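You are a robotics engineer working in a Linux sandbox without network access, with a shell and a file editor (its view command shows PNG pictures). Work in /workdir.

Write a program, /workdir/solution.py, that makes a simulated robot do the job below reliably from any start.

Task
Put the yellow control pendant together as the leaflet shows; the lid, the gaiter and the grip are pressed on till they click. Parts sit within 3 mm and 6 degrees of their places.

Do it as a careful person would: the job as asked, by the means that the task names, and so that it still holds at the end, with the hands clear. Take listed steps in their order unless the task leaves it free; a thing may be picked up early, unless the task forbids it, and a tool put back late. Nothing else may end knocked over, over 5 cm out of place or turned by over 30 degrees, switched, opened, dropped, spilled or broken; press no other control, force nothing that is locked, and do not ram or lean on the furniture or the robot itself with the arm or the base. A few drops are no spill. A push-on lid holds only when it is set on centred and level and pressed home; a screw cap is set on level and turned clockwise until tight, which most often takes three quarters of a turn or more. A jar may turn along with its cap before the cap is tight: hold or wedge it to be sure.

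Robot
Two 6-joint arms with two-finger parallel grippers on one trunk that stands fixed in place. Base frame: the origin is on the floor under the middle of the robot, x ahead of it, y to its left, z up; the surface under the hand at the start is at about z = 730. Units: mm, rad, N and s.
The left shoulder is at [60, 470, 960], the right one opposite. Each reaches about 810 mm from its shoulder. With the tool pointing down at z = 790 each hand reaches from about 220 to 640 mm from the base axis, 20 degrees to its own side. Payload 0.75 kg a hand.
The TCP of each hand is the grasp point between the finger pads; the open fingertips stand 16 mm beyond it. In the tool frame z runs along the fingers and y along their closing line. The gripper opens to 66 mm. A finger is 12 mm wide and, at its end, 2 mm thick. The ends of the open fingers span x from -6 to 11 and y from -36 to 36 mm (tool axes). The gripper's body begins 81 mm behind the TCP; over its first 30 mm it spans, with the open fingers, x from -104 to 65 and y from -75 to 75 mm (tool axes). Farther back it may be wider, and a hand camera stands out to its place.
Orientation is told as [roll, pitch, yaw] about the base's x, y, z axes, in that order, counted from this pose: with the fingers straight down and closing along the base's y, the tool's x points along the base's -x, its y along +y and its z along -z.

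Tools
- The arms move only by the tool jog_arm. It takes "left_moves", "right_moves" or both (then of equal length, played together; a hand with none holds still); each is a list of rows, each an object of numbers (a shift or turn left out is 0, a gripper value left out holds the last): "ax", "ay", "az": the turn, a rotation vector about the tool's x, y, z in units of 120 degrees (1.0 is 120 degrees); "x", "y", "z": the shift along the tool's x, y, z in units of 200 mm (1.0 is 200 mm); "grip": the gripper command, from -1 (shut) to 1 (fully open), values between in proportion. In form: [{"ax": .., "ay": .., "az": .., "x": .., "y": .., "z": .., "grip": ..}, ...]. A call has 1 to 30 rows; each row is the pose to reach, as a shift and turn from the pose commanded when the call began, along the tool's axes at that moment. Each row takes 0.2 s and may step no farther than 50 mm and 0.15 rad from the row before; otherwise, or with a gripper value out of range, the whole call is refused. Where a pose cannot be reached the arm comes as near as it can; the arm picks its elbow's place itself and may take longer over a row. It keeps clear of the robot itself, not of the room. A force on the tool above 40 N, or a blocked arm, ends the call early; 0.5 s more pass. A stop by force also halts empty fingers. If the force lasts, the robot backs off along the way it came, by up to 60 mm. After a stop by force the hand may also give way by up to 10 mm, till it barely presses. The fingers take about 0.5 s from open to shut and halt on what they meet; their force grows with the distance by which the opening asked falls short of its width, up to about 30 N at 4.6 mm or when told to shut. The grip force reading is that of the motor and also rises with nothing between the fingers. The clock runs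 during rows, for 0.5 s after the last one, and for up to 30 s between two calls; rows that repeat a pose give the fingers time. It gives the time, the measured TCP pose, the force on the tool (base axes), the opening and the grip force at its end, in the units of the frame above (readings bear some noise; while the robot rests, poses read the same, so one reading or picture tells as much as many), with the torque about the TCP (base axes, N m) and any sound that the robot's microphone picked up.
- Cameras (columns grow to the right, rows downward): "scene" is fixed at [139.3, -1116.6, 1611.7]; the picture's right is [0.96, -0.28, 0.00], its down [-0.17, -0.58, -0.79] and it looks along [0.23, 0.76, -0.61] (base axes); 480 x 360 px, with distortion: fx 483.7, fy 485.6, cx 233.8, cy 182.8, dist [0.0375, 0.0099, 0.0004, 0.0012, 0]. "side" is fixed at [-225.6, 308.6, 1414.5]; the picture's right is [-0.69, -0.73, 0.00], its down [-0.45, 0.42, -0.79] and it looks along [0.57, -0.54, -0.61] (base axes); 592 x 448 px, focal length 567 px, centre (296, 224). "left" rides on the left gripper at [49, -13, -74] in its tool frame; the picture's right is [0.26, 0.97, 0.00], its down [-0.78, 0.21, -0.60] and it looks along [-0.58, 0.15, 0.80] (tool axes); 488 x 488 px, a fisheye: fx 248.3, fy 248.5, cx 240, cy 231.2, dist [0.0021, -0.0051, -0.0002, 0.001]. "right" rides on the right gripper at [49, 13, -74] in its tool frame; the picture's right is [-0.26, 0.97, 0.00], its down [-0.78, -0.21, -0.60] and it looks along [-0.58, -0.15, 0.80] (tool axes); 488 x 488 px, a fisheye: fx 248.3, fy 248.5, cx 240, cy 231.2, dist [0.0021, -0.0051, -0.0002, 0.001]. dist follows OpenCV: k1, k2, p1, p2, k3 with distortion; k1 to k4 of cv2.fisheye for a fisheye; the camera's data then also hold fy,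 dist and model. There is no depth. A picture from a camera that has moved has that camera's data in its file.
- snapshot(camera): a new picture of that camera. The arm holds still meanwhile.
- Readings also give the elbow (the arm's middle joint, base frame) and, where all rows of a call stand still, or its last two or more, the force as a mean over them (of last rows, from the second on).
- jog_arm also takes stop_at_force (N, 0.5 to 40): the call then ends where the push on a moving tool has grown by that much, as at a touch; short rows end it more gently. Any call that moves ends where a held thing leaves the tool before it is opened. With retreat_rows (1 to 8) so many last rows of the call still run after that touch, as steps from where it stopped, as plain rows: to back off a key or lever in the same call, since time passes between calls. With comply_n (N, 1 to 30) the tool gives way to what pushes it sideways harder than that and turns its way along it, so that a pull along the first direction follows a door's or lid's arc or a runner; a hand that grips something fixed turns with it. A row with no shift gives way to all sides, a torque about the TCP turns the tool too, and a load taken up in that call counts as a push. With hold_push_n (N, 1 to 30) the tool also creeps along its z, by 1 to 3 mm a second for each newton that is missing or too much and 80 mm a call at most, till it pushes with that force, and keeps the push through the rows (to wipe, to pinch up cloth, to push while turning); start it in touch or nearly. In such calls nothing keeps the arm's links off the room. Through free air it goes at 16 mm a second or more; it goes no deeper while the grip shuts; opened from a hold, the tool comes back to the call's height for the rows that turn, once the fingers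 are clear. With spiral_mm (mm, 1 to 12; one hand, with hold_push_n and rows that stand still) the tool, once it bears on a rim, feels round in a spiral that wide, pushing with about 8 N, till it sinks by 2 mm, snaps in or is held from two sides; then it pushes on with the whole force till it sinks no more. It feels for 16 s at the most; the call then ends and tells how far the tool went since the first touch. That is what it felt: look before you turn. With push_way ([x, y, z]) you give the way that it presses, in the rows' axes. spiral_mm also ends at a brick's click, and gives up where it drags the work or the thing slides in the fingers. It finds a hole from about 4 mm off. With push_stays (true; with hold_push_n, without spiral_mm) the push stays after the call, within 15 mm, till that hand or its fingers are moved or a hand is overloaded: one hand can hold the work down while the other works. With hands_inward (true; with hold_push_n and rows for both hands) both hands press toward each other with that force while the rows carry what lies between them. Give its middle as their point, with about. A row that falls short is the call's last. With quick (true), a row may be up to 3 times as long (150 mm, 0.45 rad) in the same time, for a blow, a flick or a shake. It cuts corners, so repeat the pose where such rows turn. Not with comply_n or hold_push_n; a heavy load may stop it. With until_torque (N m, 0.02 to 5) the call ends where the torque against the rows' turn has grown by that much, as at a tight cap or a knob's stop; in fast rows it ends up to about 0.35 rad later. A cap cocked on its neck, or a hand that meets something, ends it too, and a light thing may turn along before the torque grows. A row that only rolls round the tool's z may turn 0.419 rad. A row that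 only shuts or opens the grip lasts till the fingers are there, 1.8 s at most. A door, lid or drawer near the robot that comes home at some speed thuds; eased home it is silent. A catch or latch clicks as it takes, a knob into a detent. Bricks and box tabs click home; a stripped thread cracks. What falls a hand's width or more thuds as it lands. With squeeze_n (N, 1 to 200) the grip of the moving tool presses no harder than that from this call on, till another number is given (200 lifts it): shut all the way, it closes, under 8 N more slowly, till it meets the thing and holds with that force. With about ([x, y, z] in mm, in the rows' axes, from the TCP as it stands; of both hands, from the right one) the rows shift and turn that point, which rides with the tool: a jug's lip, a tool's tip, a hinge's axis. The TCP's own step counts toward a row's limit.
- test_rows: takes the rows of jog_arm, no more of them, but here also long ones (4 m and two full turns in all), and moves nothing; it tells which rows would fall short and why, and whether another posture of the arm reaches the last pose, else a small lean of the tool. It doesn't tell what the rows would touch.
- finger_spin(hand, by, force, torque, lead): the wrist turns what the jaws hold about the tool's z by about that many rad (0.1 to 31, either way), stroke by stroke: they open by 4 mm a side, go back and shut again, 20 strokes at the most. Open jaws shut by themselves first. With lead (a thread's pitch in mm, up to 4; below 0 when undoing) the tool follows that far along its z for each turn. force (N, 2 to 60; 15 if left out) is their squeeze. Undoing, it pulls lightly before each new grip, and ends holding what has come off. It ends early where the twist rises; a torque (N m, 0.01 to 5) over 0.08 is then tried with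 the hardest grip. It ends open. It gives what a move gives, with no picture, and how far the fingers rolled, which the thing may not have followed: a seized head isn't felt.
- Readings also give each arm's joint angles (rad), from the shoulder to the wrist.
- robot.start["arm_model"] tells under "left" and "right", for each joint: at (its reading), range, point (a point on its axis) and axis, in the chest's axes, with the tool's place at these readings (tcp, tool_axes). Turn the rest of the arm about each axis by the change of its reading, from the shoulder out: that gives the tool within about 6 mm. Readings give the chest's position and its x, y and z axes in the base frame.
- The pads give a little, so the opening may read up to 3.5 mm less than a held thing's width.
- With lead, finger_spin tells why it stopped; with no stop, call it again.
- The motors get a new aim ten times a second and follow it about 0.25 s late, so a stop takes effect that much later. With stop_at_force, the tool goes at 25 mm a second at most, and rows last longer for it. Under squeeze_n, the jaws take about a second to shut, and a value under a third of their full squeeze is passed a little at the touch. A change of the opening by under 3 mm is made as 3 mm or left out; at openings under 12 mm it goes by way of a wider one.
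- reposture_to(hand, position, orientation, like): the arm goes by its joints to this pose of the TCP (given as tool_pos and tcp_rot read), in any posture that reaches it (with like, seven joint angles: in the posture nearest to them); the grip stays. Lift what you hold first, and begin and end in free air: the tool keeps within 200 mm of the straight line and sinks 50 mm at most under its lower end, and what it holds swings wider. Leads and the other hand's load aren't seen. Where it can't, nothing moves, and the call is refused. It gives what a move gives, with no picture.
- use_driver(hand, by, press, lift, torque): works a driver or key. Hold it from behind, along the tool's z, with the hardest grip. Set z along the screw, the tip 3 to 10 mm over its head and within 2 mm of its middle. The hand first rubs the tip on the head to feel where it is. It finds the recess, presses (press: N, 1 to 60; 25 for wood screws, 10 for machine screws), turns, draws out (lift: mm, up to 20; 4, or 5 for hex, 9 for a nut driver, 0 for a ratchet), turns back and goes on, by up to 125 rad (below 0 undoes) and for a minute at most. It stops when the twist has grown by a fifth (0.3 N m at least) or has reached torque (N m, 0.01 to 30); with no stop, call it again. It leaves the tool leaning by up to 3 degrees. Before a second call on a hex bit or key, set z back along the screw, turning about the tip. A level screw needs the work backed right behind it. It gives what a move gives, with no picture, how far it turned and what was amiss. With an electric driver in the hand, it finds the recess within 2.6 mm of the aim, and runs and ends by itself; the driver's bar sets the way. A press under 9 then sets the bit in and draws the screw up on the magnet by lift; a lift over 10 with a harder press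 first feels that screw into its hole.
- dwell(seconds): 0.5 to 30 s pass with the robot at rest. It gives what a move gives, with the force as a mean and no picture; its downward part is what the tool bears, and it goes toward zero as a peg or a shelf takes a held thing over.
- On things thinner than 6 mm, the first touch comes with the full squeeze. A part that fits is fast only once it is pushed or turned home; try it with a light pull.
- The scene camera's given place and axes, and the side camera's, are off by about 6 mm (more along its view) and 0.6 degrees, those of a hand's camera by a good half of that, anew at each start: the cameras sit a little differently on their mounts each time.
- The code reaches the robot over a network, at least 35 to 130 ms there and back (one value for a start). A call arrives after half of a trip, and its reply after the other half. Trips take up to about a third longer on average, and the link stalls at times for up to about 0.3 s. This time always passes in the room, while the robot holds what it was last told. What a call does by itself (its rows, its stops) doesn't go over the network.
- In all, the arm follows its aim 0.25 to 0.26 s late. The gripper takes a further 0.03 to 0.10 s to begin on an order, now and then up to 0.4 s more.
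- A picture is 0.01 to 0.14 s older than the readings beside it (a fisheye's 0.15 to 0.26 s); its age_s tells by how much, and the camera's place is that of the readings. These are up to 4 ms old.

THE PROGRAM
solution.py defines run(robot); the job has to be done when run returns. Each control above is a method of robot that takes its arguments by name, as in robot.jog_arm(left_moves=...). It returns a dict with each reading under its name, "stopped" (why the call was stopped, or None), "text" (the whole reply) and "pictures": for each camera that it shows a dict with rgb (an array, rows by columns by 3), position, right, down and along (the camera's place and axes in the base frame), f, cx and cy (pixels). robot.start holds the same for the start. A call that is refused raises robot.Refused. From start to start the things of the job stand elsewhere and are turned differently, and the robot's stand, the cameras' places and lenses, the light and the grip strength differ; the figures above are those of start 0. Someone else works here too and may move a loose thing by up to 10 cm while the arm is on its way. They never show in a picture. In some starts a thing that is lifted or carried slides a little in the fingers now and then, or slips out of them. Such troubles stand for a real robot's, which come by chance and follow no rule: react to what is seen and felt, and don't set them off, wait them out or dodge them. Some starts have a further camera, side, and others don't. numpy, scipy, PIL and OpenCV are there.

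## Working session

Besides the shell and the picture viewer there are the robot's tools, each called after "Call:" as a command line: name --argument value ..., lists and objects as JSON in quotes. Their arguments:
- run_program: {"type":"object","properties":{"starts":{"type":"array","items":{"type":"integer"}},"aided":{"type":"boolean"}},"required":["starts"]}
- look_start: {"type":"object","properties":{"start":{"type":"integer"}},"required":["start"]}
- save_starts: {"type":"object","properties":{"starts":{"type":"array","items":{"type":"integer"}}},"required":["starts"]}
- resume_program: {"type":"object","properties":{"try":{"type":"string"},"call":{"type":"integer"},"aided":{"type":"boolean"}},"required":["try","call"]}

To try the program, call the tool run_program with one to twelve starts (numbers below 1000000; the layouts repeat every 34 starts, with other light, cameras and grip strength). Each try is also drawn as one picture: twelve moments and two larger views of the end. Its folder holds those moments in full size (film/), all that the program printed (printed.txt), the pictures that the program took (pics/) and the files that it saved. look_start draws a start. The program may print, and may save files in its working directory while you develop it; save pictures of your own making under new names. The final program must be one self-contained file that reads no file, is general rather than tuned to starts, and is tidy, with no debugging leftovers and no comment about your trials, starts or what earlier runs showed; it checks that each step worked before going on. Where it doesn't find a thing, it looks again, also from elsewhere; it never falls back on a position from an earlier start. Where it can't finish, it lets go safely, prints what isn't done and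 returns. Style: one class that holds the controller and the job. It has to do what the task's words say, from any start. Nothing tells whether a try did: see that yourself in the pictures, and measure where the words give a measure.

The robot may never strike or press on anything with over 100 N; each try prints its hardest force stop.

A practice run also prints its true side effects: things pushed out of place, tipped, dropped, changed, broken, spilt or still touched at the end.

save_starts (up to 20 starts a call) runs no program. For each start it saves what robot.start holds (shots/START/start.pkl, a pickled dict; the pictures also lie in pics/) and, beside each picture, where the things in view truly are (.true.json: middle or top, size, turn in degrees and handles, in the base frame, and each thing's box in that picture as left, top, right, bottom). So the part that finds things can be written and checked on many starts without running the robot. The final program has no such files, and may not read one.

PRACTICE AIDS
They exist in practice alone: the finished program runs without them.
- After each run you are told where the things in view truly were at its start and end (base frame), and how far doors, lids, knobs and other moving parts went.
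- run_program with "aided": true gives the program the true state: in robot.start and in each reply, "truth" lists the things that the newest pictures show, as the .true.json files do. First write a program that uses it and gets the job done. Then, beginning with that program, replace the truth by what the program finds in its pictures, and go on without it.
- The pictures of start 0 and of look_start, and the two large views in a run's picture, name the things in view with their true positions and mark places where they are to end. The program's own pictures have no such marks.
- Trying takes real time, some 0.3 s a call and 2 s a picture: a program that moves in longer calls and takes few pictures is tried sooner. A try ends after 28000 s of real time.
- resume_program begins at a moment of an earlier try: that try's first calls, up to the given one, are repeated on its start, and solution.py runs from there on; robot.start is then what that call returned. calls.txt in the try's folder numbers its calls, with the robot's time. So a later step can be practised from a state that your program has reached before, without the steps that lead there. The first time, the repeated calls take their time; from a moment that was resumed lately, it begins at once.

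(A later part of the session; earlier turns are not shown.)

```bash
cd /workdir && cat src/a_geom.py src/b_pal.py src/c_vision.py
```

```text
from dataclasses import dataclass
from functools import cached_property, lru_cache
from itertools import islice

import cv2
import numpy as np
from scipy import ndimage
from scipy.optimize import least_squares
from scipy.spatial import ConvexHull
from scipy.spatial.transform import Rotation

# ---------------------------------------------------------------- geometry

UP = np.array([0.0, 0.0, 1.0])
TOOL_DOWN = np.diag([-1.0, 1.0, -1.0])


def unit(v):
    v = np.asarray(v, float)
    return v / (np.linalg.norm(v, axis=-1, keepdims=True) + 1e-12)


def norm(v):
    return float(np.linalg.norm(v))


def turn(vector):
    """Rotation matrix of a rotation vector."""
    return cv2.Rodrigues(np.asarray(vector, float).reshape(3))[0]


def turn_vector(matrix):
    """Rotation vector of a rotation matrix."""
    spin = np.array([matrix[2, 1] - matrix[1, 2], matrix[0, 2] - matrix[2, 0], matrix[1, 0] - matrix[0, 1]]) / 2
    cosine = (np.trace(matrix[:3, :3]) - 1) / 2
    if cosine < -0.9:
        return Rotation.from_matrix(matrix[:3, :3]).as_rotvec()
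    return spin * np.arctan2(norm(spin) + 1e-12, cosine) / (norm(spin) + 1e-12)


def about_y(angle):
    c, s = np.cos(angle), np.sin(angle)
    return np.array([[c, 0, s], [0, 1, 0], [-s, 0, c]])


def about_z(angle):
    c, s = np.cos(angle), np.sin(angle)
    return np.array([[c, -s, 0], [s, c, 0], [0, 0, 1]])


def frame(place=(0, 0, 0), axes=None, yaw=None):
    """A pose as a 4 x 4 matrix."""
    pose = np.eye(4)
    pose[:3, 3] = place
    if axes is not None:
        pose[:3, :3] = axes
    if yaw is not None:
        pose[:3, :3] = turn(UP * yaw) @ pose[:3, :3]
    return pose


def inverse(pose):
    return frame(-pose[:3, :3].T @ pose[:3, 3], pose[:3, :3].T)


def apply(pose, points):
    return np.asarray(points, float) @ pose[:3, :3].T + pose[:3, 3]


def step(change):
    """The pose of a shift and a turn, given as six numbers."""
    return frame(change[:3], turn(change[3:]))


def gap(start, end):
    """The shift and turn from one pose to another, in the first one's axes."""
    between = inverse(start) @ end
    return np.r_[between[:3, 3], turn_vector(between)]


def stages(start, end, shift, angle):
    """Poses on the straight way from one to another, no farther apart than a shift and an angle."""
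    change = gap(start, end)
    count = int(max(norm(change[:3]) / shift, norm(change[3:]) / angle)) + 1
    return [start @ step(change * k / count) for k in range(1, count + 1)]


def shifted(pose, by):
    return frame(by) @ pose


def heading(pose):
    return float(np.arctan2(pose[1, 0], pose[0, 0]))


def bearing(start, end):
    return float(np.arctan2(end[1] - start[1], end[0] - start[0]))


def lean(pose):
    return float(np.arccos(np.clip(pose[2, 2], -1, 1)))


def differ(first, second, shift, angle):
    """Whether two poses are farther apart than a shift or an angle."""
    change = gap(first, second)
    return norm(change[:3]) > shift or norm(change[3:]) > angle


def best_of(pairs):
    """The pair whose first value is the highest."""
    return max(pairs, key=lambda pair: pair[0], default=(0.0, None))


def surety(information, least_spread):
    """The matrix that scales a fit's errors to unit size; it is never surer than the least spread."""
    return np.linalg.inv(np.linalg.cholesky(np.linalg.inv(information) + np.diag(np.square(least_spread))))


def information_in(pose, spread, pivot):
    """The information matrix of a pose that may shift and turn so much about a point and along the axes of its parent."""
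    rates = np.kron(np.eye(2), pose[:3, :3])
    rates[:3, 3:] = np.cross(pose[:3, :3].T, pivot - pose[:3, 3]).T
    return rates.T @ np.diag(np.asarray(spread, float) ** -2) @ rates


def grid(low, high, pitch):
    return np.stack(np.meshgrid(np.arange(low[0], high[0], pitch), np.arange(low[1], high[1], pitch)), -1)


def lifted(spots, height):
    return np.concatenate([spots, np.full(spots.shape[:-1] + (1,), height)], -1)


# ---------------------------------------------------------------- shapes


def tube_span(origin, rays, x, y, radius, slope=0.0):
    """Where rays enter and leave an upright cone whose radius is radius + slope * z."""
    ox, oy, r = origin[0] - x, origin[1] - y, radius + slope * origin[2]
    a = rays[:, 0] ** 2 + rays[:, 1] ** 2 - (slope * rays[:, 2]) ** 2
    a = np.where(np.abs(a) < 1e-9, 1e-9, a)
    b = ox * rays[:, 0] + oy * rays[:, 1] - r * slope * rays[:, 2]
    square = b * b - a * (ox * ox + oy * oy - r * r)
    root = np.sqrt(np.maximum(square, 0))
    first, second = (-b - root) / a, (-b + root) / a
    widening = slope * rays[:, 2] > 0
    enter = np.where(a > 0, first, np.where(widening, first, -1e9))
    leave = np.where(a > 0, second, np.where(widening, 1e9, second))
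    return np.where((square < 0) & (a > 0), 1e9, enter), leave


def circle(x, y, z, radius, spacing):
    angle = np.linspace(0, 2 * np.pi, max(8, int(2 * np.pi * radius / spacing)), endpoint=False)
    c, s = np.cos(angle), np.sin(angle)
    return np.c_[x + radius * c, y + radius * s, z + 0 * c], np.c_[-s, c, 0 * c]


def line(start, end, spacing):
    count = max(1, int(round(norm(end - start) / spacing)))
    share = (np.arange(count) + 0.5) / count
    return start + share[:, None] * (end - start), np.tile(unit(end - start), (count, 1))


class Solid:
    """A convex body of one colour with upright round holes through it."""

    def __init__(self, colour, corners, holes):
        self.colour, self.corners, self.holes = colour, np.asarray(corners, float), holes
        self.low, self.high = self.corners.min(0), self.corners.max(0)
        self.middle = (self.low + self.high) / 2
        self.radius = norm(self.high - self.middle)

    def hit(self, origin, rays):
        """Distance and surface normal where each ray meets the body."""
        enter, leave, normal = self.span(origin, rays)
        for x, y, radius in self.holes:
            first, last = tube_span(origin, rays, x, y, radius)
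            through = (first <= enter) & (enter < last)
            enter = np.where(through, last, enter)
            wall = origin + rays[through] * last[through, None]
            normal[through] = unit(np.c_[x - wall[:, 0], y - wall[:, 1], 0 * wall[:, 0]])
        return np.where((enter < leave) & (enter > 0), enter, np.inf), normal

    def distance(self, points):
        """About how far points are outside the body."""
        inside_holes = [radius - np.hypot(points[:, 0] - x, points[:, 1] - y) for x, y, radius in self.holes]
        return np.max([self.outer_distance(points), *inside_holes], 0)

    def edges(self, eye, spacing):
        """Pairs of points and tangents along all edges and outlines."""
        rims = [circle(x, y, z, r, spacing) for x, y, r in self.holes for z in (self.low[2], self.high[2])]
        return rims + self.outer_edges(eye, spacing)


class Hull(Solid):
    """The convex hull of some corners."""

    def __init__(self, colour, corners, holes=()):
        super().__init__(colour, corners, holes)
        hull = ConvexHull(self.corners)
        self.planes = np.unique(hull.equations.round(6), axis=0)
        self.sides = {tuple(sorted(np.delete(face, k)))
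                      for i, face in enumerate(hull.simplices) for k, j in enumerate(hull.neighbors[i])
                      if hull.equations[i, :3] @ hull.equations[j, :3] < 0.9999}

    def span(self, origin, rays):
        rate = rays @ self.planes[:, :3].T
        rate[rate == 0] = 1e-12
        reach = -(self.planes[:, :3] @ origin + self.planes[:, 3]) / rate
        entries = np.where(rate < 0, reach, -np.inf)
        return entries.max(1), np.where(rate > 0, reach, np.inf).min(1), self.planes[entries.argmax(1), :3]

    def outer_distance(self, points):
        return (points @ self.planes[:, :3].T + self.planes[:, 3]).max(1)

    def outer_edges(self, eye, spacing):
        return [line(self.corners[i], self.corners[j], spacing) for i, j in self.sides]


def box(colour, xs, ys, zs, holes=()):
    return Hull(colour, [(x, y, z) for x in xs for y in ys for z in zs], holes)


class Round(Solid):
    """An upright cylinder or cone, with a bore if one is given."""

    def __init__(self, colour, radii, zs, x=0.0, y=0.0, bore=0.0):
        self.x, self.y, self.zs, self.radii = x, y, zs, np.broadcast_to(radii, 2)
        rings = [circle(x, y, z, r, r / 2.6)[0] for z, r in zip(zs, self.radii)]
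        super().__init__(colour, np.vstack(rings), [(x, y, bore)] if bore else [])
        self.slope = (self.radii[1] - self.radii[0]) / (zs[1] - zs[0])

    def span(self, origin, rays):
        side, leave = tube_span(origin, rays, self.x, self.y, self.radii[0] - self.slope * self.zs[0], self.slope)
        ends = (np.array(self.zs)[:, None] - origin[2]) / (rays[:, 2] + 1e-12)
        outward = unit((origin + rays * side[:, None] - [self.x, self.y, 0]) * [1, 1, 0])
        normal = np.where((side > ends.min(0))[:, None], unit(outward - self.slope * UP), -np.sign(rays[:, 2:]) * UP)
        return np.maximum(side, ends.min(0)), np.minimum(leave, ends.max(0)), normal

    def outer_distance(self, points):
        radius = self.radii[0] + self.slope * (points[:, 2].clip(*self.zs) - self.zs[0])
        beside = np.hypot(points[:, 0] - self.x, points[:, 1] - self.y) - radius
        return np.maximum(beside, np.maximum(self.zs[0] - points[:, 2], points[:, 2] - self.zs[1]))

    def outer_edges(self, eye, spacing):
        found = [circle(self.x, self.y, z, r, spacing) for z, r in zip(self.zs, self.radii)]
        away = np.hypot(eye[0] - self.x, eye[1] - self.y)
        radius = self.radii[0] + self.slope * (eye[2] - self.zs[0])
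        if abs(radius) < away:
            for sign in (-1, 1):
                angle = np.arctan2(eye[1] - self.y, eye[0] - self.x) + sign * np.arccos(radius / away)
                ends = [np.array([self.x + r * np.cos(angle), self.y + r * np.sin(angle), z])
                        for z, r in zip(self.zs, self.radii)]
                found.append(line(*ends, spacing))
        return found


class Moved:
    """A solid at some pose within a larger shape; the pose may also squash it."""

    def __init__(self, solid, pose):
        self.solid, self.pose, self.back = solid, pose, np.linalg.inv(pose)
        self.colour, self.middle, self.radius = solid.colour, apply(pose, solid.middle), solid.radius
        self.corners = apply(pose, solid.corners)
        self.low, self.high = self.corners.min(0), self.corners.max(0)

    def distance(self, points):
        return self.solid.distance(apply(self.back, points))

    def hit(self, origin, rays):
        depth, normal = self.solid.hit(apply(self.back, origin), rays @ self.back[:3, :3].T)
        return depth, unit(normal @ self.back[:3, :3])

    def edges(self, eye, spacing):
        return [(apply(self.pose, points), tangents @ self.pose[:3, :3].T)
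                for points, tangents in self.solid.edges(apply(self.back, eye), spacing)]


def cast(scene, origin, rays):
    """Depth, colour number and normal of what each ray meets first in a list of (solids, pose)."""
    depth, colour, normal = np.full(len(rays), np.inf), np.zeros(len(rays), int), np.tile(UP, (len(rays), 1))
    for solids, pose in scene:
        start, ways = apply(inverse(pose), origin), rays @ pose[:3, :3]
        for solid in solids:
            toward = solid.middle - start
            near = np.flatnonzero((ways @ toward) ** 2 > toward @ toward - solid.radius ** 2)
            if len(near):
                reach, facing = solid.hit(start, ways[near])
                closer = reach < depth[near] - 1e-3
                near = near[closer]
                depth[near], colour[near], normal[near] = reach[closer], solid.colour, facing[closer] @ pose[:3, :3].T
    return depth, colour, normal


def skin(solids, spacing):
    """Points on the edges of some solids."""
    edges = [points for solid in solids for points, _ in solid.edges(solid.middle, spacing)]
    return np.vstack(edges + [solid.corners for solid in solids if isinstance(solid, Hull)])


def clearance(points, scene, enough=30.0):
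    """The least distance from points to a list of (solids, pose)."""
    least = enough
    for solids, pose in scene:
        local = apply(inverse(pose), points)
        low, high = np.min([s.low for s in solids], 0), np.max([s.high for s in solids], 0)
        local = local[np.all((local > low - least) & (local < high + least), 1)]
        if len(local):
            least = min(least, *(solid.distance(local).min() for solid in solids))
    return least


# ---------------------------------------------------------------- colours

TABLE, PLATE, YELLOW, BLACK, RED, GREY, STEEL, GREEN, WHITE, BLUE, WOOD, GOLD, MIRROR = range(13)
# For each colour: its lightness, redness and yellowness beside the table's, how much these vary, and how sharp its edges are.
PALETTE = np.array([
    (0.00, 0.00, 0.00, 0.11, 0.03, 0.05, 1.0),
    (-0.49, 0.07, -0.01, 0.20, 0.04, 0.06, 1.0),
    (-0.35, 0.27, 0.75, 0.25, 0.09, 0.22, 1.0),
    (-1.15, 0.04, -0.09, 0.18, 0.07, 0.09, 1.0),
    (-0.65, 0.80, 0.02, 0.22, 0.22, 0.07, 1.0),
    (-0.38, 0.04, -0.07, 0.16, 0.03, 0.05, 1.0),
    (0.15, 0.02, -0.11, 0.20, 0.03, 0.05, 0.6),
    (-0.69, -0.36, 0.28, 0.18, 0.15, 0.10, 1.0),
    (0.15, 0.04, -0.05, 0.20, 0.04, 0.06, 1.0),
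    (-0.60, -0.10, -0.27, 0.22, 0.08, 0.13, 1.0),
    (-0.24, 0.24, 0.28, 0.20, 0.06, 0.08, 1.0),
    (-0.45, 0.15, 0.52, 0.25, 0.12, 0.16, 0.6),
    (0.00, 0.00, 0.00, 1.00, 0.10, 0.10, 0.0)], np.float32)
TONES, TONE_SPREADS, EDGE_TRUST = PALETTE[:, :3], PALETTE[:, 3:6], PALETTE[:, 6]
TONE_WEIGHT = np.array([0.45, 1.3, 1.0])
EDGE_NOISE = 0.9
LENS_RIM = 1.05
HAND_ROW = 425
TABLE_HEIGHT = 730.0
WORK_AREA = np.array([(170.0, -620.0), (760.0, 340.0)])
# The leaflet stands behind the work and faces the robot.
LEAFLET_AREA, LEAFLET_TURNS = np.array([(580.0, -520.0), (920.0, 200.0)]), np.radians([-130, -50])


# ---------------------------------------------------------------- pictures


def tone(rgb):
    """Lightness, redness and yellowness on a log scale."""
    log = np.log(np.asarray(rgb, np.float32) + 10)
    r, g, b = log[..., 0], log[..., 1], log[..., 2]
    return np.stack([(r + g + b) / 3, r - g, g - b], -1)


class Picture:
    """A camera's picture with its lens and its pose in the base frame."""

    def __init__(self, data):
        self.rgb = np.asarray(data["rgb"], np.float32)
        self.focal = np.array([data["f"], data.get("fy", data["f"])])
        self.centre = np.array([data["cx"], data["cy"]])
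        self.fisheye = data.get("model") == "fisheye"
        self.dist = np.array(data.get("dist", np.zeros(5)), float)
        axes = np.array([data["right"], data["down"], data["along"]], float).T
        self.pose = frame(data["position"], Rotation.from_matrix(axes).as_matrix())
        self.hidden = np.zeros(self.rgb.shape[:2], np.uint8)

    def pixels(self, points):
        """Pixels of points given in the camera's frame."""
        x, y, z = np.moveaxis(points, -1, 0)
        if self.fisheye:
            radius = np.hypot(x, y) + 1e-9
            angle = np.arctan2(radius, z)
            scale = angle * np.polyval(np.r_[self.dist[::-1], 1], angle ** 2) / radius
            return np.stack([x * scale, y * scale], -1) * self.focal + self.centre
        x, y = x / np.maximum(z, 1e-3), y / np.maximum(z, 1e-3)
        k1, k2, p1, p2, k3 = self.dist
        r2 = np.minimum(x * x + y * y, 4)
        scale = 1 + r2 * (k1 + r2 * (k2 + r2 * k3))
        bent = [x * scale + 2 * p1 * x * y + p2 * (r2 + 2 * x * x), y * scale + p1 * (r2 + 2 * y * y) + 2 * p2 * x * y]
        return np.stack(bent, -1) * self.focal + self.centre

    def project(self, points):
        return self.pixels(apply(inverse(self.pose), points))

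    def rays(self, pixels):
        """Unit directions of pixels, in the base frame."""
        flat = (np.asarray(pixels, float) - self.centre) / self.focal
        if self.fisheye:
            radius = np.linalg.norm(flat, axis=-1, keepdims=True) + 1e-9
            angle = radius
            for _ in range(3):
                angle = radius / np.polyval(np.r_[self.dist[::-1], 1], angle ** 2)
            ways = np.concatenate([flat / radius * np.sin(angle), np.cos(angle)], -1)
        else:
            ways = np.concatenate([flat, np.ones_like(flat[..., :1])], -1)
            for _ in range(3):
                ways[..., :2] += flat - (self.pixels(ways) - self.centre) / self.focal
        return unit(ways) @ self.pose[:3, :3].T

    def sample(self, pixels, image=None):
        """Interpolated values at an array of pixels."""
        image = self.rgb if image is None else image
        grid = pixels.astype(np.float32).reshape(len(pixels), -1, 2)
        values = cv2.remap(image, grid, None, cv2.INTER_LINEAR, borderMode=cv2.BORDER_REPLICATE)
        return values.reshape(pixels.shape[:-1] + image.shape[2:])

    def hide(self, solids, pose):
        """Mark the pixels that the hand covers."""
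        eye = apply(inverse(pose), self.pose[:3, 3])
        for solid in solids:
            ways = unit(solid.corners - eye)
            ahead = unit(ways.mean(0))
            flat = ways / (ways @ ahead)[:, None] @ np.linalg.svd(ahead[None])[2][1:].T
            rim = solid.corners[ConvexHull(flat).vertices]
            rim = np.linspace(rim, np.roll(rim, -1, 0), 10, axis=1).reshape(-1, 3)
            cv2.fillPoly(self.hidden, [(self.project(apply(pose, rim)) * 4).round().astype(np.int32)], 1, shift=2)
        self.hidden = cv2.dilate(self.hidden, cv2.getStructuringElement(cv2.MORPH_ELLIPSE, (5, 5)))
        self.hidden[HAND_ROW:] = 1

    def shows(self, pixels):
        """Whether pixels lie in the picture and clear of the hand."""
        inside = np.all((pixels > 3) & (pixels < np.array(self.rgb.shape[1::-1]) - 4), -1)
        if self.fisheye:
            inside &= np.linalg.norm((pixels - self.centre) / self.focal, axis=-1) < LENS_RIM
        spots = np.where(inside[..., None], pixels, 0).round().astype(int)
        return inside & (self.hidden[spots[..., 1], spots[..., 0]] == 0)

    @cached_property
    def likeness(self):
        """For each colour, how much each pixel looks like it when set against the table around it."""
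        tones, pixels = tone(cv2.GaussianBlur(self.rgb, (0, 0), 0.6)), grid((0, 0), self.rgb.shape[1::-1], 1)
        spots = self.project(lifted(grid(WORK_AREA[0] + 80, WORK_AREA[1] - 160, 4), TABLE_HEIGHT))
        seen = self.sample(spots, tones)[self.shows(spots) & (self.sample(spots, tones)[..., 1] < 0.14)]
        tones -= np.median(seen[seen[:, 0] >= np.percentile(seen[:, 0], 30)], 0) if len(seen) else 0
        plain = (np.all(np.abs(tones) < (0.45, 0.06, 0.1), -1) & self.shows(pixels)).astype(np.float32)[..., None]
        tones -= cv2.GaussianBlur(tones * plain, (0, 0), 16) / (cv2.GaussianBlur(plain, (0, 0), 16)[..., None] + 0.02)
        likeness = []
        for typical, spread in zip(TONES[:GOLD], TONE_SPREADS):
            misses = (tones - typical) / spread
            misses[..., 0] = np.maximum(misses[..., 0], -misses[..., 0] / 1.7)
            likeness.append(np.exp(-0.5 * np.square(misses).sum(-1)))
        return likeness

    def covered(self, scene):
        """The pixels that the hand or a known thing takes up."""
        pixels = grid((0, 0), self.rgb.shape[1::-1], 2)
        depth = cast(scene, self.pose[:3, 3], self.rays(pixels).reshape(-1, 3))[0].reshape(pixels.shape[:2])
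        mask = cv2.dilate(np.isfinite(depth).astype(np.uint8), np.ones((3, 3))) | ~self.shows(pixels)
        return cv2.resize(mask, self.rgb.shape[1::-1], interpolation=cv2.INTER_NEAREST)


class Pattern:
    """Points at which a resting shape shows its colours, and points around it at which the table shows."""

    def __init__(self, solids, stance):
        half = 1.3 * max(norm(apply(stance, solid.middle)[:2]) + solid.radius for solid in solids) + 5
        pitch, eye = half / 110, UP * 1e4
        spots = grid((-half, -half), (half, half), pitch)
        rays = unit(lifted(spots, 0) - eye).reshape(-1, 3)
        depth, colours, _ = cast([(solids, stance)], eye, rays)
        tops, colours = (eye[2] + rays[:, 2] * depth).reshape(spots.shape[:2]), colours.reshape(spots.shape[:2])
        tops = tops[tuple(ndimage.distance_transform_edt(np.isinf(tops) | (colours == MIRROR), return_indices=True)[1])]
        self.radius = np.linalg.norm(spots[colours != TABLE], axis=1).max()
        self.cell = float(np.clip(self.radius / 24, 2, 5))
        areas = {colour: np.sum(colours == colour) * pitch ** 2 for colour in set(colours.flat) - {TABLE, MIRROR, GOLD}}
        self.shares = {colour: np.sqrt(area) for colour, area in areas.items() if area > 60}
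        self.main, self.groups = max(self.shares, key=self.shares.get), {}
        for colour in (TABLE, *self.shares):
            inward = ndimage.distance_transform_edt(colours == colour) * pitch
            chosen = np.abs(inward - 2.2 * self.cell) < pitch if colour == TABLE else inward >= min(0.6 * inward.max(), self.cell)
            points = np.c_[spots[chosen], (tops[chosen] / 1.5 / self.cell).round() * 1.5 * self.cell]
            self.groups[colour] = np.random.default_rng(0).permutation(points)[:36]

    def match(self, picture, covered, area, turns):
        """The best poses for the shape within an area of the table and a range of turns, each with a score of up to one."""
        pad = int(self.radius / self.cell) + 5
        spots = grid(area[0] - pad * self.cell, area[1] + pad * self.cell, self.cell)
        likeness, size = picture.likeness, np.subtract(spots.shape[:2], 2 * pad)

        @lru_cache(maxsize=None)
        def layer(colour, height):
            rival = self.main if colour == TABLE else TABLE
            odds = likeness[colour] / (likeness[colour] + likeness[rival] + 0.01)
            image = np.where(covered, np.float32(0.7 if colour == TABLE else 0.2), odds)
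            values = picture.sample(picture.project(lifted(spots, TABLE_HEIGHT + height)), image)
            if colour == TABLE:
                return np.maximum(values, layer(TABLE, 0)) if 0 < height < 60 else values
            return cv2.dilate(values, np.ones((2, 2))) if self.cell > 2 else values

        def mean(colour, yaw):
            total, points = np.zeros(size, np.float32), self.groups[colour]
            for (x, y, _), height in zip((points @ about_z(yaw).T / self.cell).round().astype(int) + pad, points[:, 2]):
                total += layer(colour, height)[y:y + size[0], x:x + size[1]]
            return total / len(points)

        best, yaws = np.zeros(size, np.float32), np.zeros(size)
        for yaw in np.arange(*turns, 1.6 * self.cell / self.radius):
            score = mean(TABLE, yaw)
            for colour, share in self.shares.items():
                score *= mean(colour, yaw) ** float(share / sum(self.shares.values()))
            yaws[score > best] = yaw
            best = np.maximum(best, score)
        layer.cache_clear()
        places, found = spots[pad:-pad, pad:-pad], []
        while len(found) < 3 and best.max() > 0.22:
            index = np.unravel_index(best.argmax(), size)
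            found.append((float(best[index]), frame([*places[index], TABLE_HEIGHT], yaw=yaws[index])))
            best[np.linalg.norm(places - places[index], axis=-1) < max(12, 0.4 * self.radius)] = 0
        return found


class Outline:
    """The edges of a shape that a picture should show, and where it does show them."""

    def __init__(self, picture, solids, pose, scene=(), spacing=3.0):
        eye = picture.pose[:3, 3]
        local_eye = apply(inverse(pose), eye)
        parts = []
        for solid in solids:
            pitch = spacing * max(norm(solid.middle - local_eye), 60) / picture.focal[0]
            parts += solid.edges(local_eye, pitch)
        points, tangents = (np.vstack(part) for part in zip(*parts))
        world = apply(pose, points)
        pixels = picture.project(world)
        along = picture.project(apply(pose, points + 0.1 * tangents)) - pixels
        distance = np.linalg.norm(world - eye, axis=1)
        keep = picture.shows(pixels) & (np.linalg.norm(along, axis=1) > 0.025 * picture.focal[0] / distance)
        scene = [(solids, pose), *scene]
        keep[keep] = cast(scene, eye, unit(world[keep] - eye))[0] > distance[keep] - 0.25
        points, pixels, across = points[keep], pixels[keep], unit(along[keep])[:, ::-1] * [1, -1]
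        sides = np.vstack([pixels - 0.9 * across, pixels + 0.9 * across])
        _, colour, normal = cast(scene, eye, picture.rays(sides))
        tones = TONES[colour] + np.outer(normal[:, 2].clip(0, 1) - 1, [0.45, 0, 0])
        (colour_a, colour_b), (tone_a, tone_b) = np.split(colour, 2), np.split(tones, 2)
        contrast = (tone_b - tone_a) * TONE_WEIGHT
        crease = colour_a == colour_b
        either_way = np.isin([colour_a, colour_b], (GREY, STEEL)).any(0) & (colour_a != TABLE) & (colour_b != TABLE)
        contrast[either_way, 0] = 0.101
        keep = (np.linalg.norm(contrast, axis=1) > 0.1) & ~(crease & (colour_a != YELLOW) & (colour_a != GREY))
        keep &= (colour_a != MIRROR) & (colour_b != MIRROR)
        self.picture, self.points, self.pixels, self.across = picture, points[keep], pixels[keep], across[keep]
        self.contrast, self.either_way = contrast[keep], either_way[keep]
        self.trust = (np.where(crease, 0.4, 1.0) * EDGE_TRUST[[colour_a, colour_b]].min(0))[keep]
        self.found = self.pixels

    def search(self, pose, reach):
        """Look across each edge, up to reach pixels from where the pose puts it; gives the weight of each find."""
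        pixels = self.picture.project(apply(pose, self.points))
        offsets = np.arange(-2 * round(reach) - 7, 2 * round(reach) + 8) / 2
        spots = pixels[:, None] + offsets[None, :, None] * self.across[:, None]
        along = self.across[:, None, ::-1] * [1, -1]
        profile = sum(self.picture.sample(spots + k * along) for k in (-1, 0, 1)) / 3
        tones = tone(profile) * TONE_WEIGHT
        change = (tones[:, 6:] - tones[:, :-6])[:, 2:-2]
        change[self.either_way, :, 0] = np.abs(change[self.either_way, :, 0])
        size = np.linalg.norm(self.contrast, axis=1)
        match = np.einsum("nkc,nc->nk", change, self.contrast / size[:, None])
        match = np.clip(match / np.minimum(size, 0.35)[:, None], 0, None) ** 0.7
        match *= np.clip(np.einsum("nkc,nc->nk", unit(change), unit(self.contrast)), 0, 1)
        match *= self.picture.shows(spots[:, 5:-5])
        best = (match * np.exp(-0.5 * (offsets[5:-5] / reach) ** 2)).argmax(1)
        rows = np.arange(len(best))
        way = unit(profile[rows, best + 8] - profile[rows, best + 2])
        slope = np.einsum("nkc,nc->nk", profile[:, 2:] - profile[:, :-2], way)
        window = best[:, None] + 4 + np.arange(-3, 4)
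        peak = window[rows, slope[rows[:, None], window].argmax(1)]
        before, top, after = (slope[rows, peak + k] for k in (-1, 0, 1))
        fine = np.clip((before - after) / (2 * np.minimum(before + after - 2 * top, -1e-3)), -1, 1)
        self.found = pixels + (offsets[peak + 1] + fine / 2)[:, None] * self.across
        self.quality = np.clip((match[rows, best] - 0.25) / 0.5, 0, 1)
        return self.trust * self.quality

    def misses(self, pose):
        return np.sum((self.picture.project(apply(pose, self.points)) - self.found) * self.across, 1)


def fit_shape(pictures, solids, guess, spread, scene=(), reaches=(6, 4, 2.5, 1.5)):
    """Move a shape till its edges match one or more pictures; spread tells how sure the guess is, in its own axes.

    Gives the pose, the share of edges that agree, and the information matrix.
    """
    def misses(at):
        return np.concatenate([outline.misses(at) for outline in outlines])

    spread = np.asarray(spread, float)
    prior = np.diag(spread ** -2.0) if spread.ndim == 1 else spread
    pose, nudges = guess, np.diag([0.02] * 3 + [2e-4] * 3)
    for reach in reaches:
        outlines = [Outline(picture, solids, pose, scene) for picture in np.atleast_1d(pictures)]
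        outlines = [outline for outline in outlines if len(outline.points) >= 8]
        if not outlines:
            return guess, 0.0, prior
        weights = np.concatenate([outline.search(pose, reach) for outline in outlines])
        for scale in np.geomspace(reach / 2, max(reach / 5, 0.45), 4):
            miss = misses(pose)
            rates = np.stack([(misses(pose @ step(n)) - miss) / n.sum() for n in nudges], 1)
            weight = weights / (1 + (miss / scale) ** 2) ** 2 / EDGE_NOISE ** 2
            information = rates.T @ (weight[:, None] * rates) + prior
            pose = pose @ step(-np.linalg.solve(information, rates.T @ (weight * miss) + prior @ gap(guess, pose)))
    agreement = weights @ (np.abs(misses(pose)) < 1.1) / (sum(outline.trust.sum() for outline in outlines) + 4)
    return pose, float(agreement), information
```

```bash
cd /workdir && cat src/d_arm.py src/e_shapes.py
```

```text
# ---------------------------------------------------------------- arms

JOINT_LIMITS = np.array([(-2.9, 2.9), (-1.7, 1.208), (0.48, 2.85), (-2.55, 2.55), (0.25, 2.13), (-2.92, 2.92)])
MOUNT_SPREAD = np.array([3, 3, 3, 0.008, 0.008, 0.008])
OFFSET_SPREAD = 0.03
WRIST_REACH = 599.0


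class Arm:
    """What is known of one arm: its links, its readings, their errors and the seat of its camera."""

    def __init__(self, side, start):
        model = start["arm_model"][side]
        shoulder, elbow, wrist = np.array(model["point"])[[1, 3, 5]]
        self.side, self.shoulder = side, shoulder + start["chest position"]
        self.upper, self.fore, self.hand = norm(elbow - shoulder), norm(wrist - elbow), norm(model["tcp"] - wrist)
        self.crank = np.arcsin(np.cross(UP, unit(elbow - shoulder)) @ model["axis"][1]) - model["at"][1]
        self.offsets, self.sightings, self.load = np.zeros(6), [], None
        self.read(start)
        self.aim = self.reading + self.sag(self.reading)
        self.mount = inverse(self.forward(self.reading)) @ Picture(start["pictures"][side]).pose
        self.finger_sighting = inverse(self.mount), np.diag(1 / MOUNT_SPREAD)
        self.elbow_way = 1

    def read(self, reply):
        axes = Rotation.from_euler("xyz", reply[self.side + "_tcp_rot"]).as_matrix() @ TOOL_DOWN
        self.reading = self.solve(frame(reply[self.side + "_tool_pos"], axes))
        self.opening = reply[self.side + "_grip_width"]
        self.force = np.array(reply.get(self.side + "_mean force", reply[self.side + "_ft_force"]))

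    @property
    def angles(self):
        return self.reading + self.error(self.reading)

    @property
    def pose(self):
        return self.forward(self.angles)

    def forward(self, q):
        """The tool's pose at some joint angles."""
        waist = about_z(q[0])
        forearm = waist @ about_y(q[1] + q[2])
        axes = forearm @ about_z(q[3]) @ about_y(q[4]) @ about_z(q[5])
        elbow = self.shoulder + self.upper * (waist @ about_y(q[1] + self.crank))[:, 2]
        return frame(elbow + self.fore * forearm[:, 2] + self.hand * axes[:, 2], axes)

    def solve(self, pose):
        """The joint angles of a pose; out of reach they are those of the stretched arm."""
        x, y, z = pose[:3, 3] - self.hand * pose[:3, 2] - self.shoulder
        cosine = (x * x + y * y + z * z - self.upper ** 2 - self.fore ** 2) / (2 * self.upper * self.fore)
        bend = np.arccos(min(1, max(-1, cosine)))
        rise = np.arctan2(self.fore * np.sin(bend), self.upper + self.fore * np.cos(bend))
        arm = np.arctan2(y, x), np.arctan2(np.hypot(x, y), z) - rise - self.crank, bend + self.crank
        wrist = (about_z(arm[0]) @ about_y(arm[1] + arm[2])).T @ pose[:3, :3]
        return np.array([*arm, np.arctan2(wrist[1, 2], wrist[0, 2]), np.arccos(min(1, max(-1, wrist[2, 2]))),
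                         np.arctan2(wrist[2, 1], -wrist[2, 0])])

    def room(self, q):
        """How far the nearest joint is from the end of its range."""
        reading = q - self.offsets
        return float(min((reading - JOINT_LIMITS[:, 0]).min(), (JOINT_LIMITS[:, 1] - reading).min()))

    def spare(self, pose):
        """How much farther out than a pose the arm could reach."""
        x, y, z = apply(pose, [0, 0, -self.hand]) - self.shoulder
        return float(np.sqrt(max(WRIST_REACH ** 2 - z * z, 0)) - np.hypot(x, y))

    def nearest(self, pose, inward=0.0):
        """The joint angles of a pose, drawn toward the shoulder as far as it is out of reach, or farther."""
        way = unit((apply(pose, [0, 0, -self.hand]) - self.shoulder) * [1, 1, 0])
        return self.solve(shifted(pose, way * min(self.spare(pose), -inward)))

    def rates(self, q):
        """How the tool's point moves with each joint."""
        place = self.forward(q)[:3, 3]
        return np.stack([(self.forward(q + 1e-4 * e)[:3, 3] - place) / 1e-4 for e in np.eye(6)], 1)

    def wrist(self, q):
        return apply(self.forward(q), [0, 0, -self.hand])

    def rocked(self, pose, shift, twist):
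        """A pose whose tip is shifted by rocking the wrist, and turned about the upright."""
        rock = np.cross(pose[:3, 2], shift) / self.hand
        return frame(pose[:3, 3] + shift, turn([*rock[:2], twist]) @ pose[:3, :3])

    def stretch(self, q):
        """The level distance from the shoulder to the wrist."""
        return self.upper * np.sin(q[1] + self.crank) + self.fore * np.sin(q[1] + q[2])

    def error(self, q):
        """By how much the joints truly stand beyond their readings; the shoulder bends as the arm stretches."""
        return self.offsets + [0, 2.5e-5 * (self.stretch(q) - 500), 0, 0, 0, 0]

    def sag(self, q):
        """By how much the joints' aims must lead them to bear the arm's weight."""
        return np.array([0, -4.3e-5 * self.stretch(q), -0.009, 0, 0, 0])

    def play(self, q):
        """By how much the joints' aims must lead them to overcome friction."""
        return np.array([0.003, 2.5e-5 * self.stretch(q), 0.008, 0.0035, 0.0035, 0.0035])

    def misfits(self, change, case):
        """How badly the sightings agree with a change to the offsets and the camera's seat."""
        mount, (seen, sure) = self.mount @ step(change[6:]), self.finger_sighting
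        misses = [(self.offsets + change[:6]) / OFFSET_SPREAD, sure @ gap(seen, inverse(mount))]
        for reading, seen, sure in self.sightings:
            camera = self.forward(reading + self.error(reading) + change[:6]) @ mount
            misses.append(sure @ gap(seen, inverse(camera) @ case))
        return np.concatenate(misses)


# ---------------------------------------------------------------- the hand and the things

OPEN = 66.0
FINGERTIP = np.array([2.0, 0.0, 15.5])
BLADE = [(8.5, 0.1, 14.8), (-1.2, 0, 14.3), (8.5, 1.7, 14.8), (-1.2, 1.6, 14.3), (-26.6, 7.1, -57), (-26.6, 19, -57),
         (26.5, 6, -48.3), (18, 22, -32)]
KNUCKLE = [(19 + 8.9 * np.cos(a), y, -51.1 + 8.9 * np.sin(a)) for a in np.arange(12) * np.pi / 6 for y in (8, 26.4)]
ROOT = [(x, y, z) for x in (-17.7, 20) for y in (7.3, 26.4) for z in (-58, -85)]
PAD = [(x, y, z) for x in (-6, 6) for y in (0, 2) for z in (0, 15.5)]
HAND_POINTS = skin([box(BLACK, (-19, 14), (-75, 75), (-111, -74)), box(BLACK, (-30, 30), (-38, 38), (-200, -100)),
                    box(BLACK, (-105, -20), (-23, 23), (-155, -99)), box(BLACK, (20, 64), (-26, 26), (-100, -68))], 10)
STAND_FRONT, STAND_TOP = 177.0, 836.5


@lru_cache(maxsize=None)
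def fingers(opening, pieces=(0, 1, 2)):
    """The two fingers in the tool's frame."""
    return [Hull(BLACK, (np.array((BLADE, KNUCKLE, ROOT, PAD)[piece]) + [0, opening / 2, 0]) * [1, side, 1])
            for piece in pieces for side in (-1, 1)]


@lru_cache(maxsize=None)
def finger_points(opening):
    return np.vstack([skin(fingers(opening, (0, 3)), 4), skin(fingers(opening, (1, 2)), 20)])


def walls(colour, outer, inner, zs, x=0.0):
    """A rectangular frame, given by its outer and inner half sizes."""
    return [solid for k in (-1, 1) for solid in (
        box(colour, (x - outer[0], x + outer[0]), (k * inner[1], k * outer[1]), zs),
        box(colour, (x + k * inner[0], x + k * outer[0]), (-inner[1], inner[1]), zs))]


def case_shape():
    solids = [box(PLATE, (-110, 110), (-48, 48), (0.8, 11.8)), box(YELLOW, (-87.2, 87.2), (-21.3, 21.3), (11.8, 16))]
    for k in (-1, 1):
        solids += [box(YELLOW, (-93.1, 93.1), (k * 21.3, k * 27.1), (11.8, 44)),
                   box(YELLOW, (-88.6, 88.6), (k * 21.3, k * 23), (44, 47.4)),
                   box(YELLOW, (k * 87.2, k * 93.1), (-21.3, 21.3), (11.8, 26)),
                   Round(MIRROR, 3, (16, 41.4), k * POST), Round(STEEL, 2.1, (41.4, 42.4), k * POST)]
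        for j in (-1, 1):
            solids += [box(YELLOW, (k * 87.2, k * 93.1), (j * 8.45, j * 21.3), (26, 44)),
                       box(YELLOW, (k * 87.2, k * 88.6), (j * 13.2, j * 21.3), (44, 47.4))]
    return solids


def leaflet_shape():
    """A pale wedge with the yellow drawings of the steps on its face."""
    drawings = [(-153, 197), (-51, 193), (51, 197), (153, 190), (-165, 103), (-52, 110), (50, 125), (140, 105),
                (-165, 28), (-88, 20), (50, 48), (150, 43)]
    return [Hull(TABLE, [(x, y, z) for x in (-210, 210) for y, z in ((-96, 0), (96, 0), (57, 265))]),
            *(Hull(YELLOW, [(x + i, 0.577 * (z + j) - 96 - k, z + j) for i in (-25, 25) for j in (-8, 8) for k in (0, 1)])
              for x, z in drawings)]


POST, KEYS, STICK = 62.0, -25.0, 36.0
LABEL = np.array([(x, -27.1, z) for x in np.linspace(-27, 27, 10) for z in (25, 29, 33)])
TILTS = np.radians([sign * angle for angle in (0, 10, 19, 26, 31, 36, 41, 47) for sign in (1, -1)][1:])
ON_TABLE = (4, 4, 0.6, 0.004, 0.004, 0.12)


@dataclass
class Grasp:
    """The lowest point of a part that the fingertips reach, which way they close on it, and how wide it is there."""
    point: tuple
    heading: float
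    width: float
    cost: float = 0.0
    seats: bool = True

    def pose(self, tilt):
        """The tool's pose in the part's frame; a tilted finger reaches the point with its lower corner."""
        side = np.array([5.0 * np.sign(tilt), 0, 0])
        return (frame(self.point, yaw=self.heading - np.pi / 2) @ frame(side * (1 - abs(tilt)), about_y(tilt) @ TOOL_DOWN)
                @ frame(side - FINGERTIP))


@dataclass(eq=False)
class Hold:
    """A grasp at some tilt, with the tool's pose in the part's frame."""
    grasp: Grasp
    pose: np.ndarray
    cost: float


@dataclass(eq=False)
class Kind:
    """A kind of thing; it looks the same after a turn by a whole circle divided by its symmetry.

    Heights above its seat: it comes in at arrival, is lined up at hover, meets the work at entry and is let go at drop.
    """
    name: str
    solids: list
    symmetry: int = 1
    grasps: tuple = ()
    squeeze: float = 15.0
    arrival: float = 0.0
    hover: float = 0.0
    entry: float = 0.0
    drop: float = 0.0
    tolerance: float = 3.2
    clicks: bool = False
    soft: bool = False
    sure: float = 0.3
    rests: tuple = (0,)
    spread: tuple = ON_TABLE

    def __post_init__(self):
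        self.points = skin(self.solids, 9)
        self.turns = [frame(yaw=2 * np.pi * k / self.symmetry) for k in range(self.symmetry)]
        self.height = max(solid.high[2] for solid in self.solids)

    def turned_like(self, pose, other):
        """Of the poses that look the same as one, the nearest to another."""
        pose = min((pose @ turn for turn in self.turns), key=lambda same: norm(gap(same, other)[3:]))
        return pose @ frame(yaw=gap(pose, other)[5]) if self.symmetry == ROUND else pose

    def apart(self, pose, seat):
        """How far the farthest of its points lies beside or above its place in a seat."""
        misses = apply(self.turned_like(pose, seat), self.points) - apply(seat, self.points)
        return np.linalg.norm(np.maximum(misses, [-np.inf, -np.inf, 0]), axis=1).max()


ROUND, ALONG, ACROSS = 24, (0.0, np.pi), (np.pi / 2, -np.pi / 2)
CASE = Kind("case", case_shape(), 2, spread=(3, 3, 1, 0.004, 0.004, 0.03))
GROMMET = Kind(
    "slot grommet",
    [box(BLACK, (-3.4, 3.4), (-8.1, 8.1), (0.6, 17.6)),
     *(box(BLACK, (k * 3.4, k * 7.45), (-12, 12), (0.6, 17.6)) for k in (-1, 1))],
    2, [Grasp((0, 0, 4.5), 0, 15), Grasp((0, 0, 8.5), 0, 15, 0.2), Grasp((0, 0, 4.5), np.pi / 2, 24, 0.6, False)], 20, arrival=36, hover=25, entry=18, sure=0.45)
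DAMPER = Kind(
    "damper ring", [Round(RED, 8, (0, 11.7)), Round(BLACK, 3.5, (11.7, 11.75))],
    ROUND, [Grasp((0, 0, 3.5), 0, 16)], 5, arrival=44, hover=31, entry=26.5, drop=14, soft=True)
BOARD = Kind(
    "joystick board",
    [box(GREEN, (-71, 71), (-18, 18), (0, 2.1), [(-POST, 0, 3.8), (POST, 0, 3.8)]),
     box(BLACK, (STICK - 11, STICK + 11), (-10.8, 10.8), (2.1, 14)), Round(MIRROR, 4, (14, 75), STICK),
     *walls(WHITE, (26.6, 16.5), (23.7, 13.6), (2.1, 6), KEYS), *(Round(GOLD, 5.9, (2.1, 2.3), KEYS + x) for x in (-12, 12))],
    1, [*(Grasp((STICK, 0, 5.5), heading, 22) for heading in ALONG + ACROSS),
        *(Grasp((STICK, 0, 35), k * np.pi / 4, 8, 1.5, False) for k in range(8))], 30,
    arrival=36, hover=23, entry=14.5, sure=0.25, rests=(5,), spread=(5, 5, 5, 0.16, 0.16, 0.1))
KEYPAD = Kind(
    "keypad",
    [box(GREY, (-23.1, 23.1), (-13.1, 13.1), (0.5, 4.2)), *(Round(GREY, 7.9, (4.2, 27.4), x) for x in (-12, 12))],
    2, [*(Grasp((12, 0, 15.5), heading, 16) for heading in ACROSS), Grasp((0, 0, 15.5), 0, 40, 0.5, False)], 15,
    arrival=80, hover=7.5, entry=4, sure=0.25)
GASKET = Kind(
    "gasket", walls(BLUE, (93, 27), (89.2, 23.2), (1, 3.2)),
    2, [*(Grasp((x, 0, 0.5), heading, 54, x / 80) for x in (0, 35, 70) for heading in ACROSS),
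        *(Grasp((91.1, 0, 0.5), heading, 3.8, 1.5, False) for heading in ALONG)], 10,
    arrival=72, hover=72, entry=4, tolerance=2.4, soft=True, sure=0.4, rests=(12, 0), spread=(5, 5, 3, 0.02, 0.02, 0.06))
LID = Kind(
    "lid",
    [box(YELLOW, (-93, 93), (-27, 27), (6.8, 11), [(KEYS - 12, 0, 9.5), (KEYS + 12, 0, 9.5), (STICK, 0, 11)]),
     Round(YELLOW, 14, (11, 15.5), STICK, bore=11)],
    1, [*(Grasp((x, 0, 6.3), heading, 54, abs(x) / 100) for x in (0, -30, 30) for heading in ACROSS),
        *(Grasp((x, 0, 6.3), heading, 54, 0.7, False) for x in (-60, 60) for heading in ACROSS),
        *(Grasp((STICK, 0, 11.8), k * np.pi / 4, 28, 1.0, False) for k in range(8))], 30,
    arrival=72, hover=13, entry=7, clicks=True)
GAITER = Kind(
    "gaiter",
    [Round(BLACK, 21.9, (0, 2.8)), Round(BLACK, 18.4, (2.8, 7)), Round(BLACK, (18.4, 10.1), (7, 27)), Round(BLACK, 7, (27, 33.8))],
    ROUND, [Grasp((0, 0, 29), 0, 14), Grasp((0, 0, 32), 0, 14, 0.3)], 15,
    arrival=62, hover=55, entry=24, clicks=True, soft=True, sure=0.5)
COLLAR = Kind(
    "collar", [Round(STEEL, 25.2, (9.2, 9.5), bore=19.6)],
    ROUND, [Grasp((0, 0, 2), 0, 50.5)], 15, arrival=58, hover=24, entry=5, sure=0.35)
GRIP = Kind(
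    "grip",
    [Round(RED, (9.4, 12.4), (0, 4)), Round(RED, 12.4, (4, 20)), Round(RED, (12.4, 10.8), (20, 25)), Round(RED, (10.8, 6), (25, 27))],
    ROUND, [Grasp((0, 0, 7.5), 0, 25)], 20, arrival=28, hover=19, entry=15, clicks=True, soft=True, sure=0.55)
REST = Kind(
    "board rest", [*(box(WOOD, (x - 7, x + 7), (-75, 75), (0, 12)) for x in (-40, 40)), box(WOOD, (-33, 33), (-12, 12), (0, 4))],
    2, sure=0.22)
LEAFLET = Kind("leaflet", leaflet_shape())
PLAINEST = [CASE, LEAFLET, LID, REST, BOARD, GASKET, GAITER, GRIP, COLLAR, KEYPAD, GROMMET, DAMPER]


class Thing:
    """A thing on the table; a part has its seat in the frame of the thing that takes it."""

    def __init__(self, kind, base=None, seat=(0, 0, 0)):
        self.kind, self.solids, self.base, self.seat, self.pose = kind, list(kind.solids), base, frame(seat), None
        self.lost_at = None
        self.holds = [Hold(grasp, grasp.pose(tilt), grasp.cost + (tilt / 0.6) ** 2) for grasp in kind.grasps for tilt in TILTS]

    def distrust(self, failed):
        """Make a hold that has failed less attractive, and the same grasp at other tilts too."""
        for hold in self.holds:
            hold.cost += 0.2 * (hold is failed) + 0.3 * (hold.grasp is failed.grasp)

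    @property
    def goal(self):
        return self.base.goal @ self.seat if self.base else self.pose


@dataclass
class Load:
    """A part in a hand: its pose in the tool's frame, its width, its turn in the seat, and the opening when it was last seen."""
    thing: Thing
    pose: np.ndarray
    width: float
    turn: np.ndarray
    seen_at: float = 0.0

    def shape(self, opening):
        """Its solids, squashed between the fingers if it is soft."""
        kind, across = self.thing.kind, self.pose[1, :3]
        loss = 1 - (opening + 0.075 * kind.squeeze) / self.width
        if not kind.soft or loss < 0.03 or self.width < 10:
            return kind.solids
        return [Moved(solid, frame(axes=np.eye(3) - loss * np.outer(across, across))) for solid in kind.solids]


@dataclass
class Plan:
    """How an arm takes a part and sets it down, with the part's turn at both ends; with no spot it goes to its seat."""
    cost: float
    arm: Arm
    hold: Hold
    margin: float
    first_turn: np.ndarray
    last_turn: np.ndarray
    spot: np.ndarray = None
```

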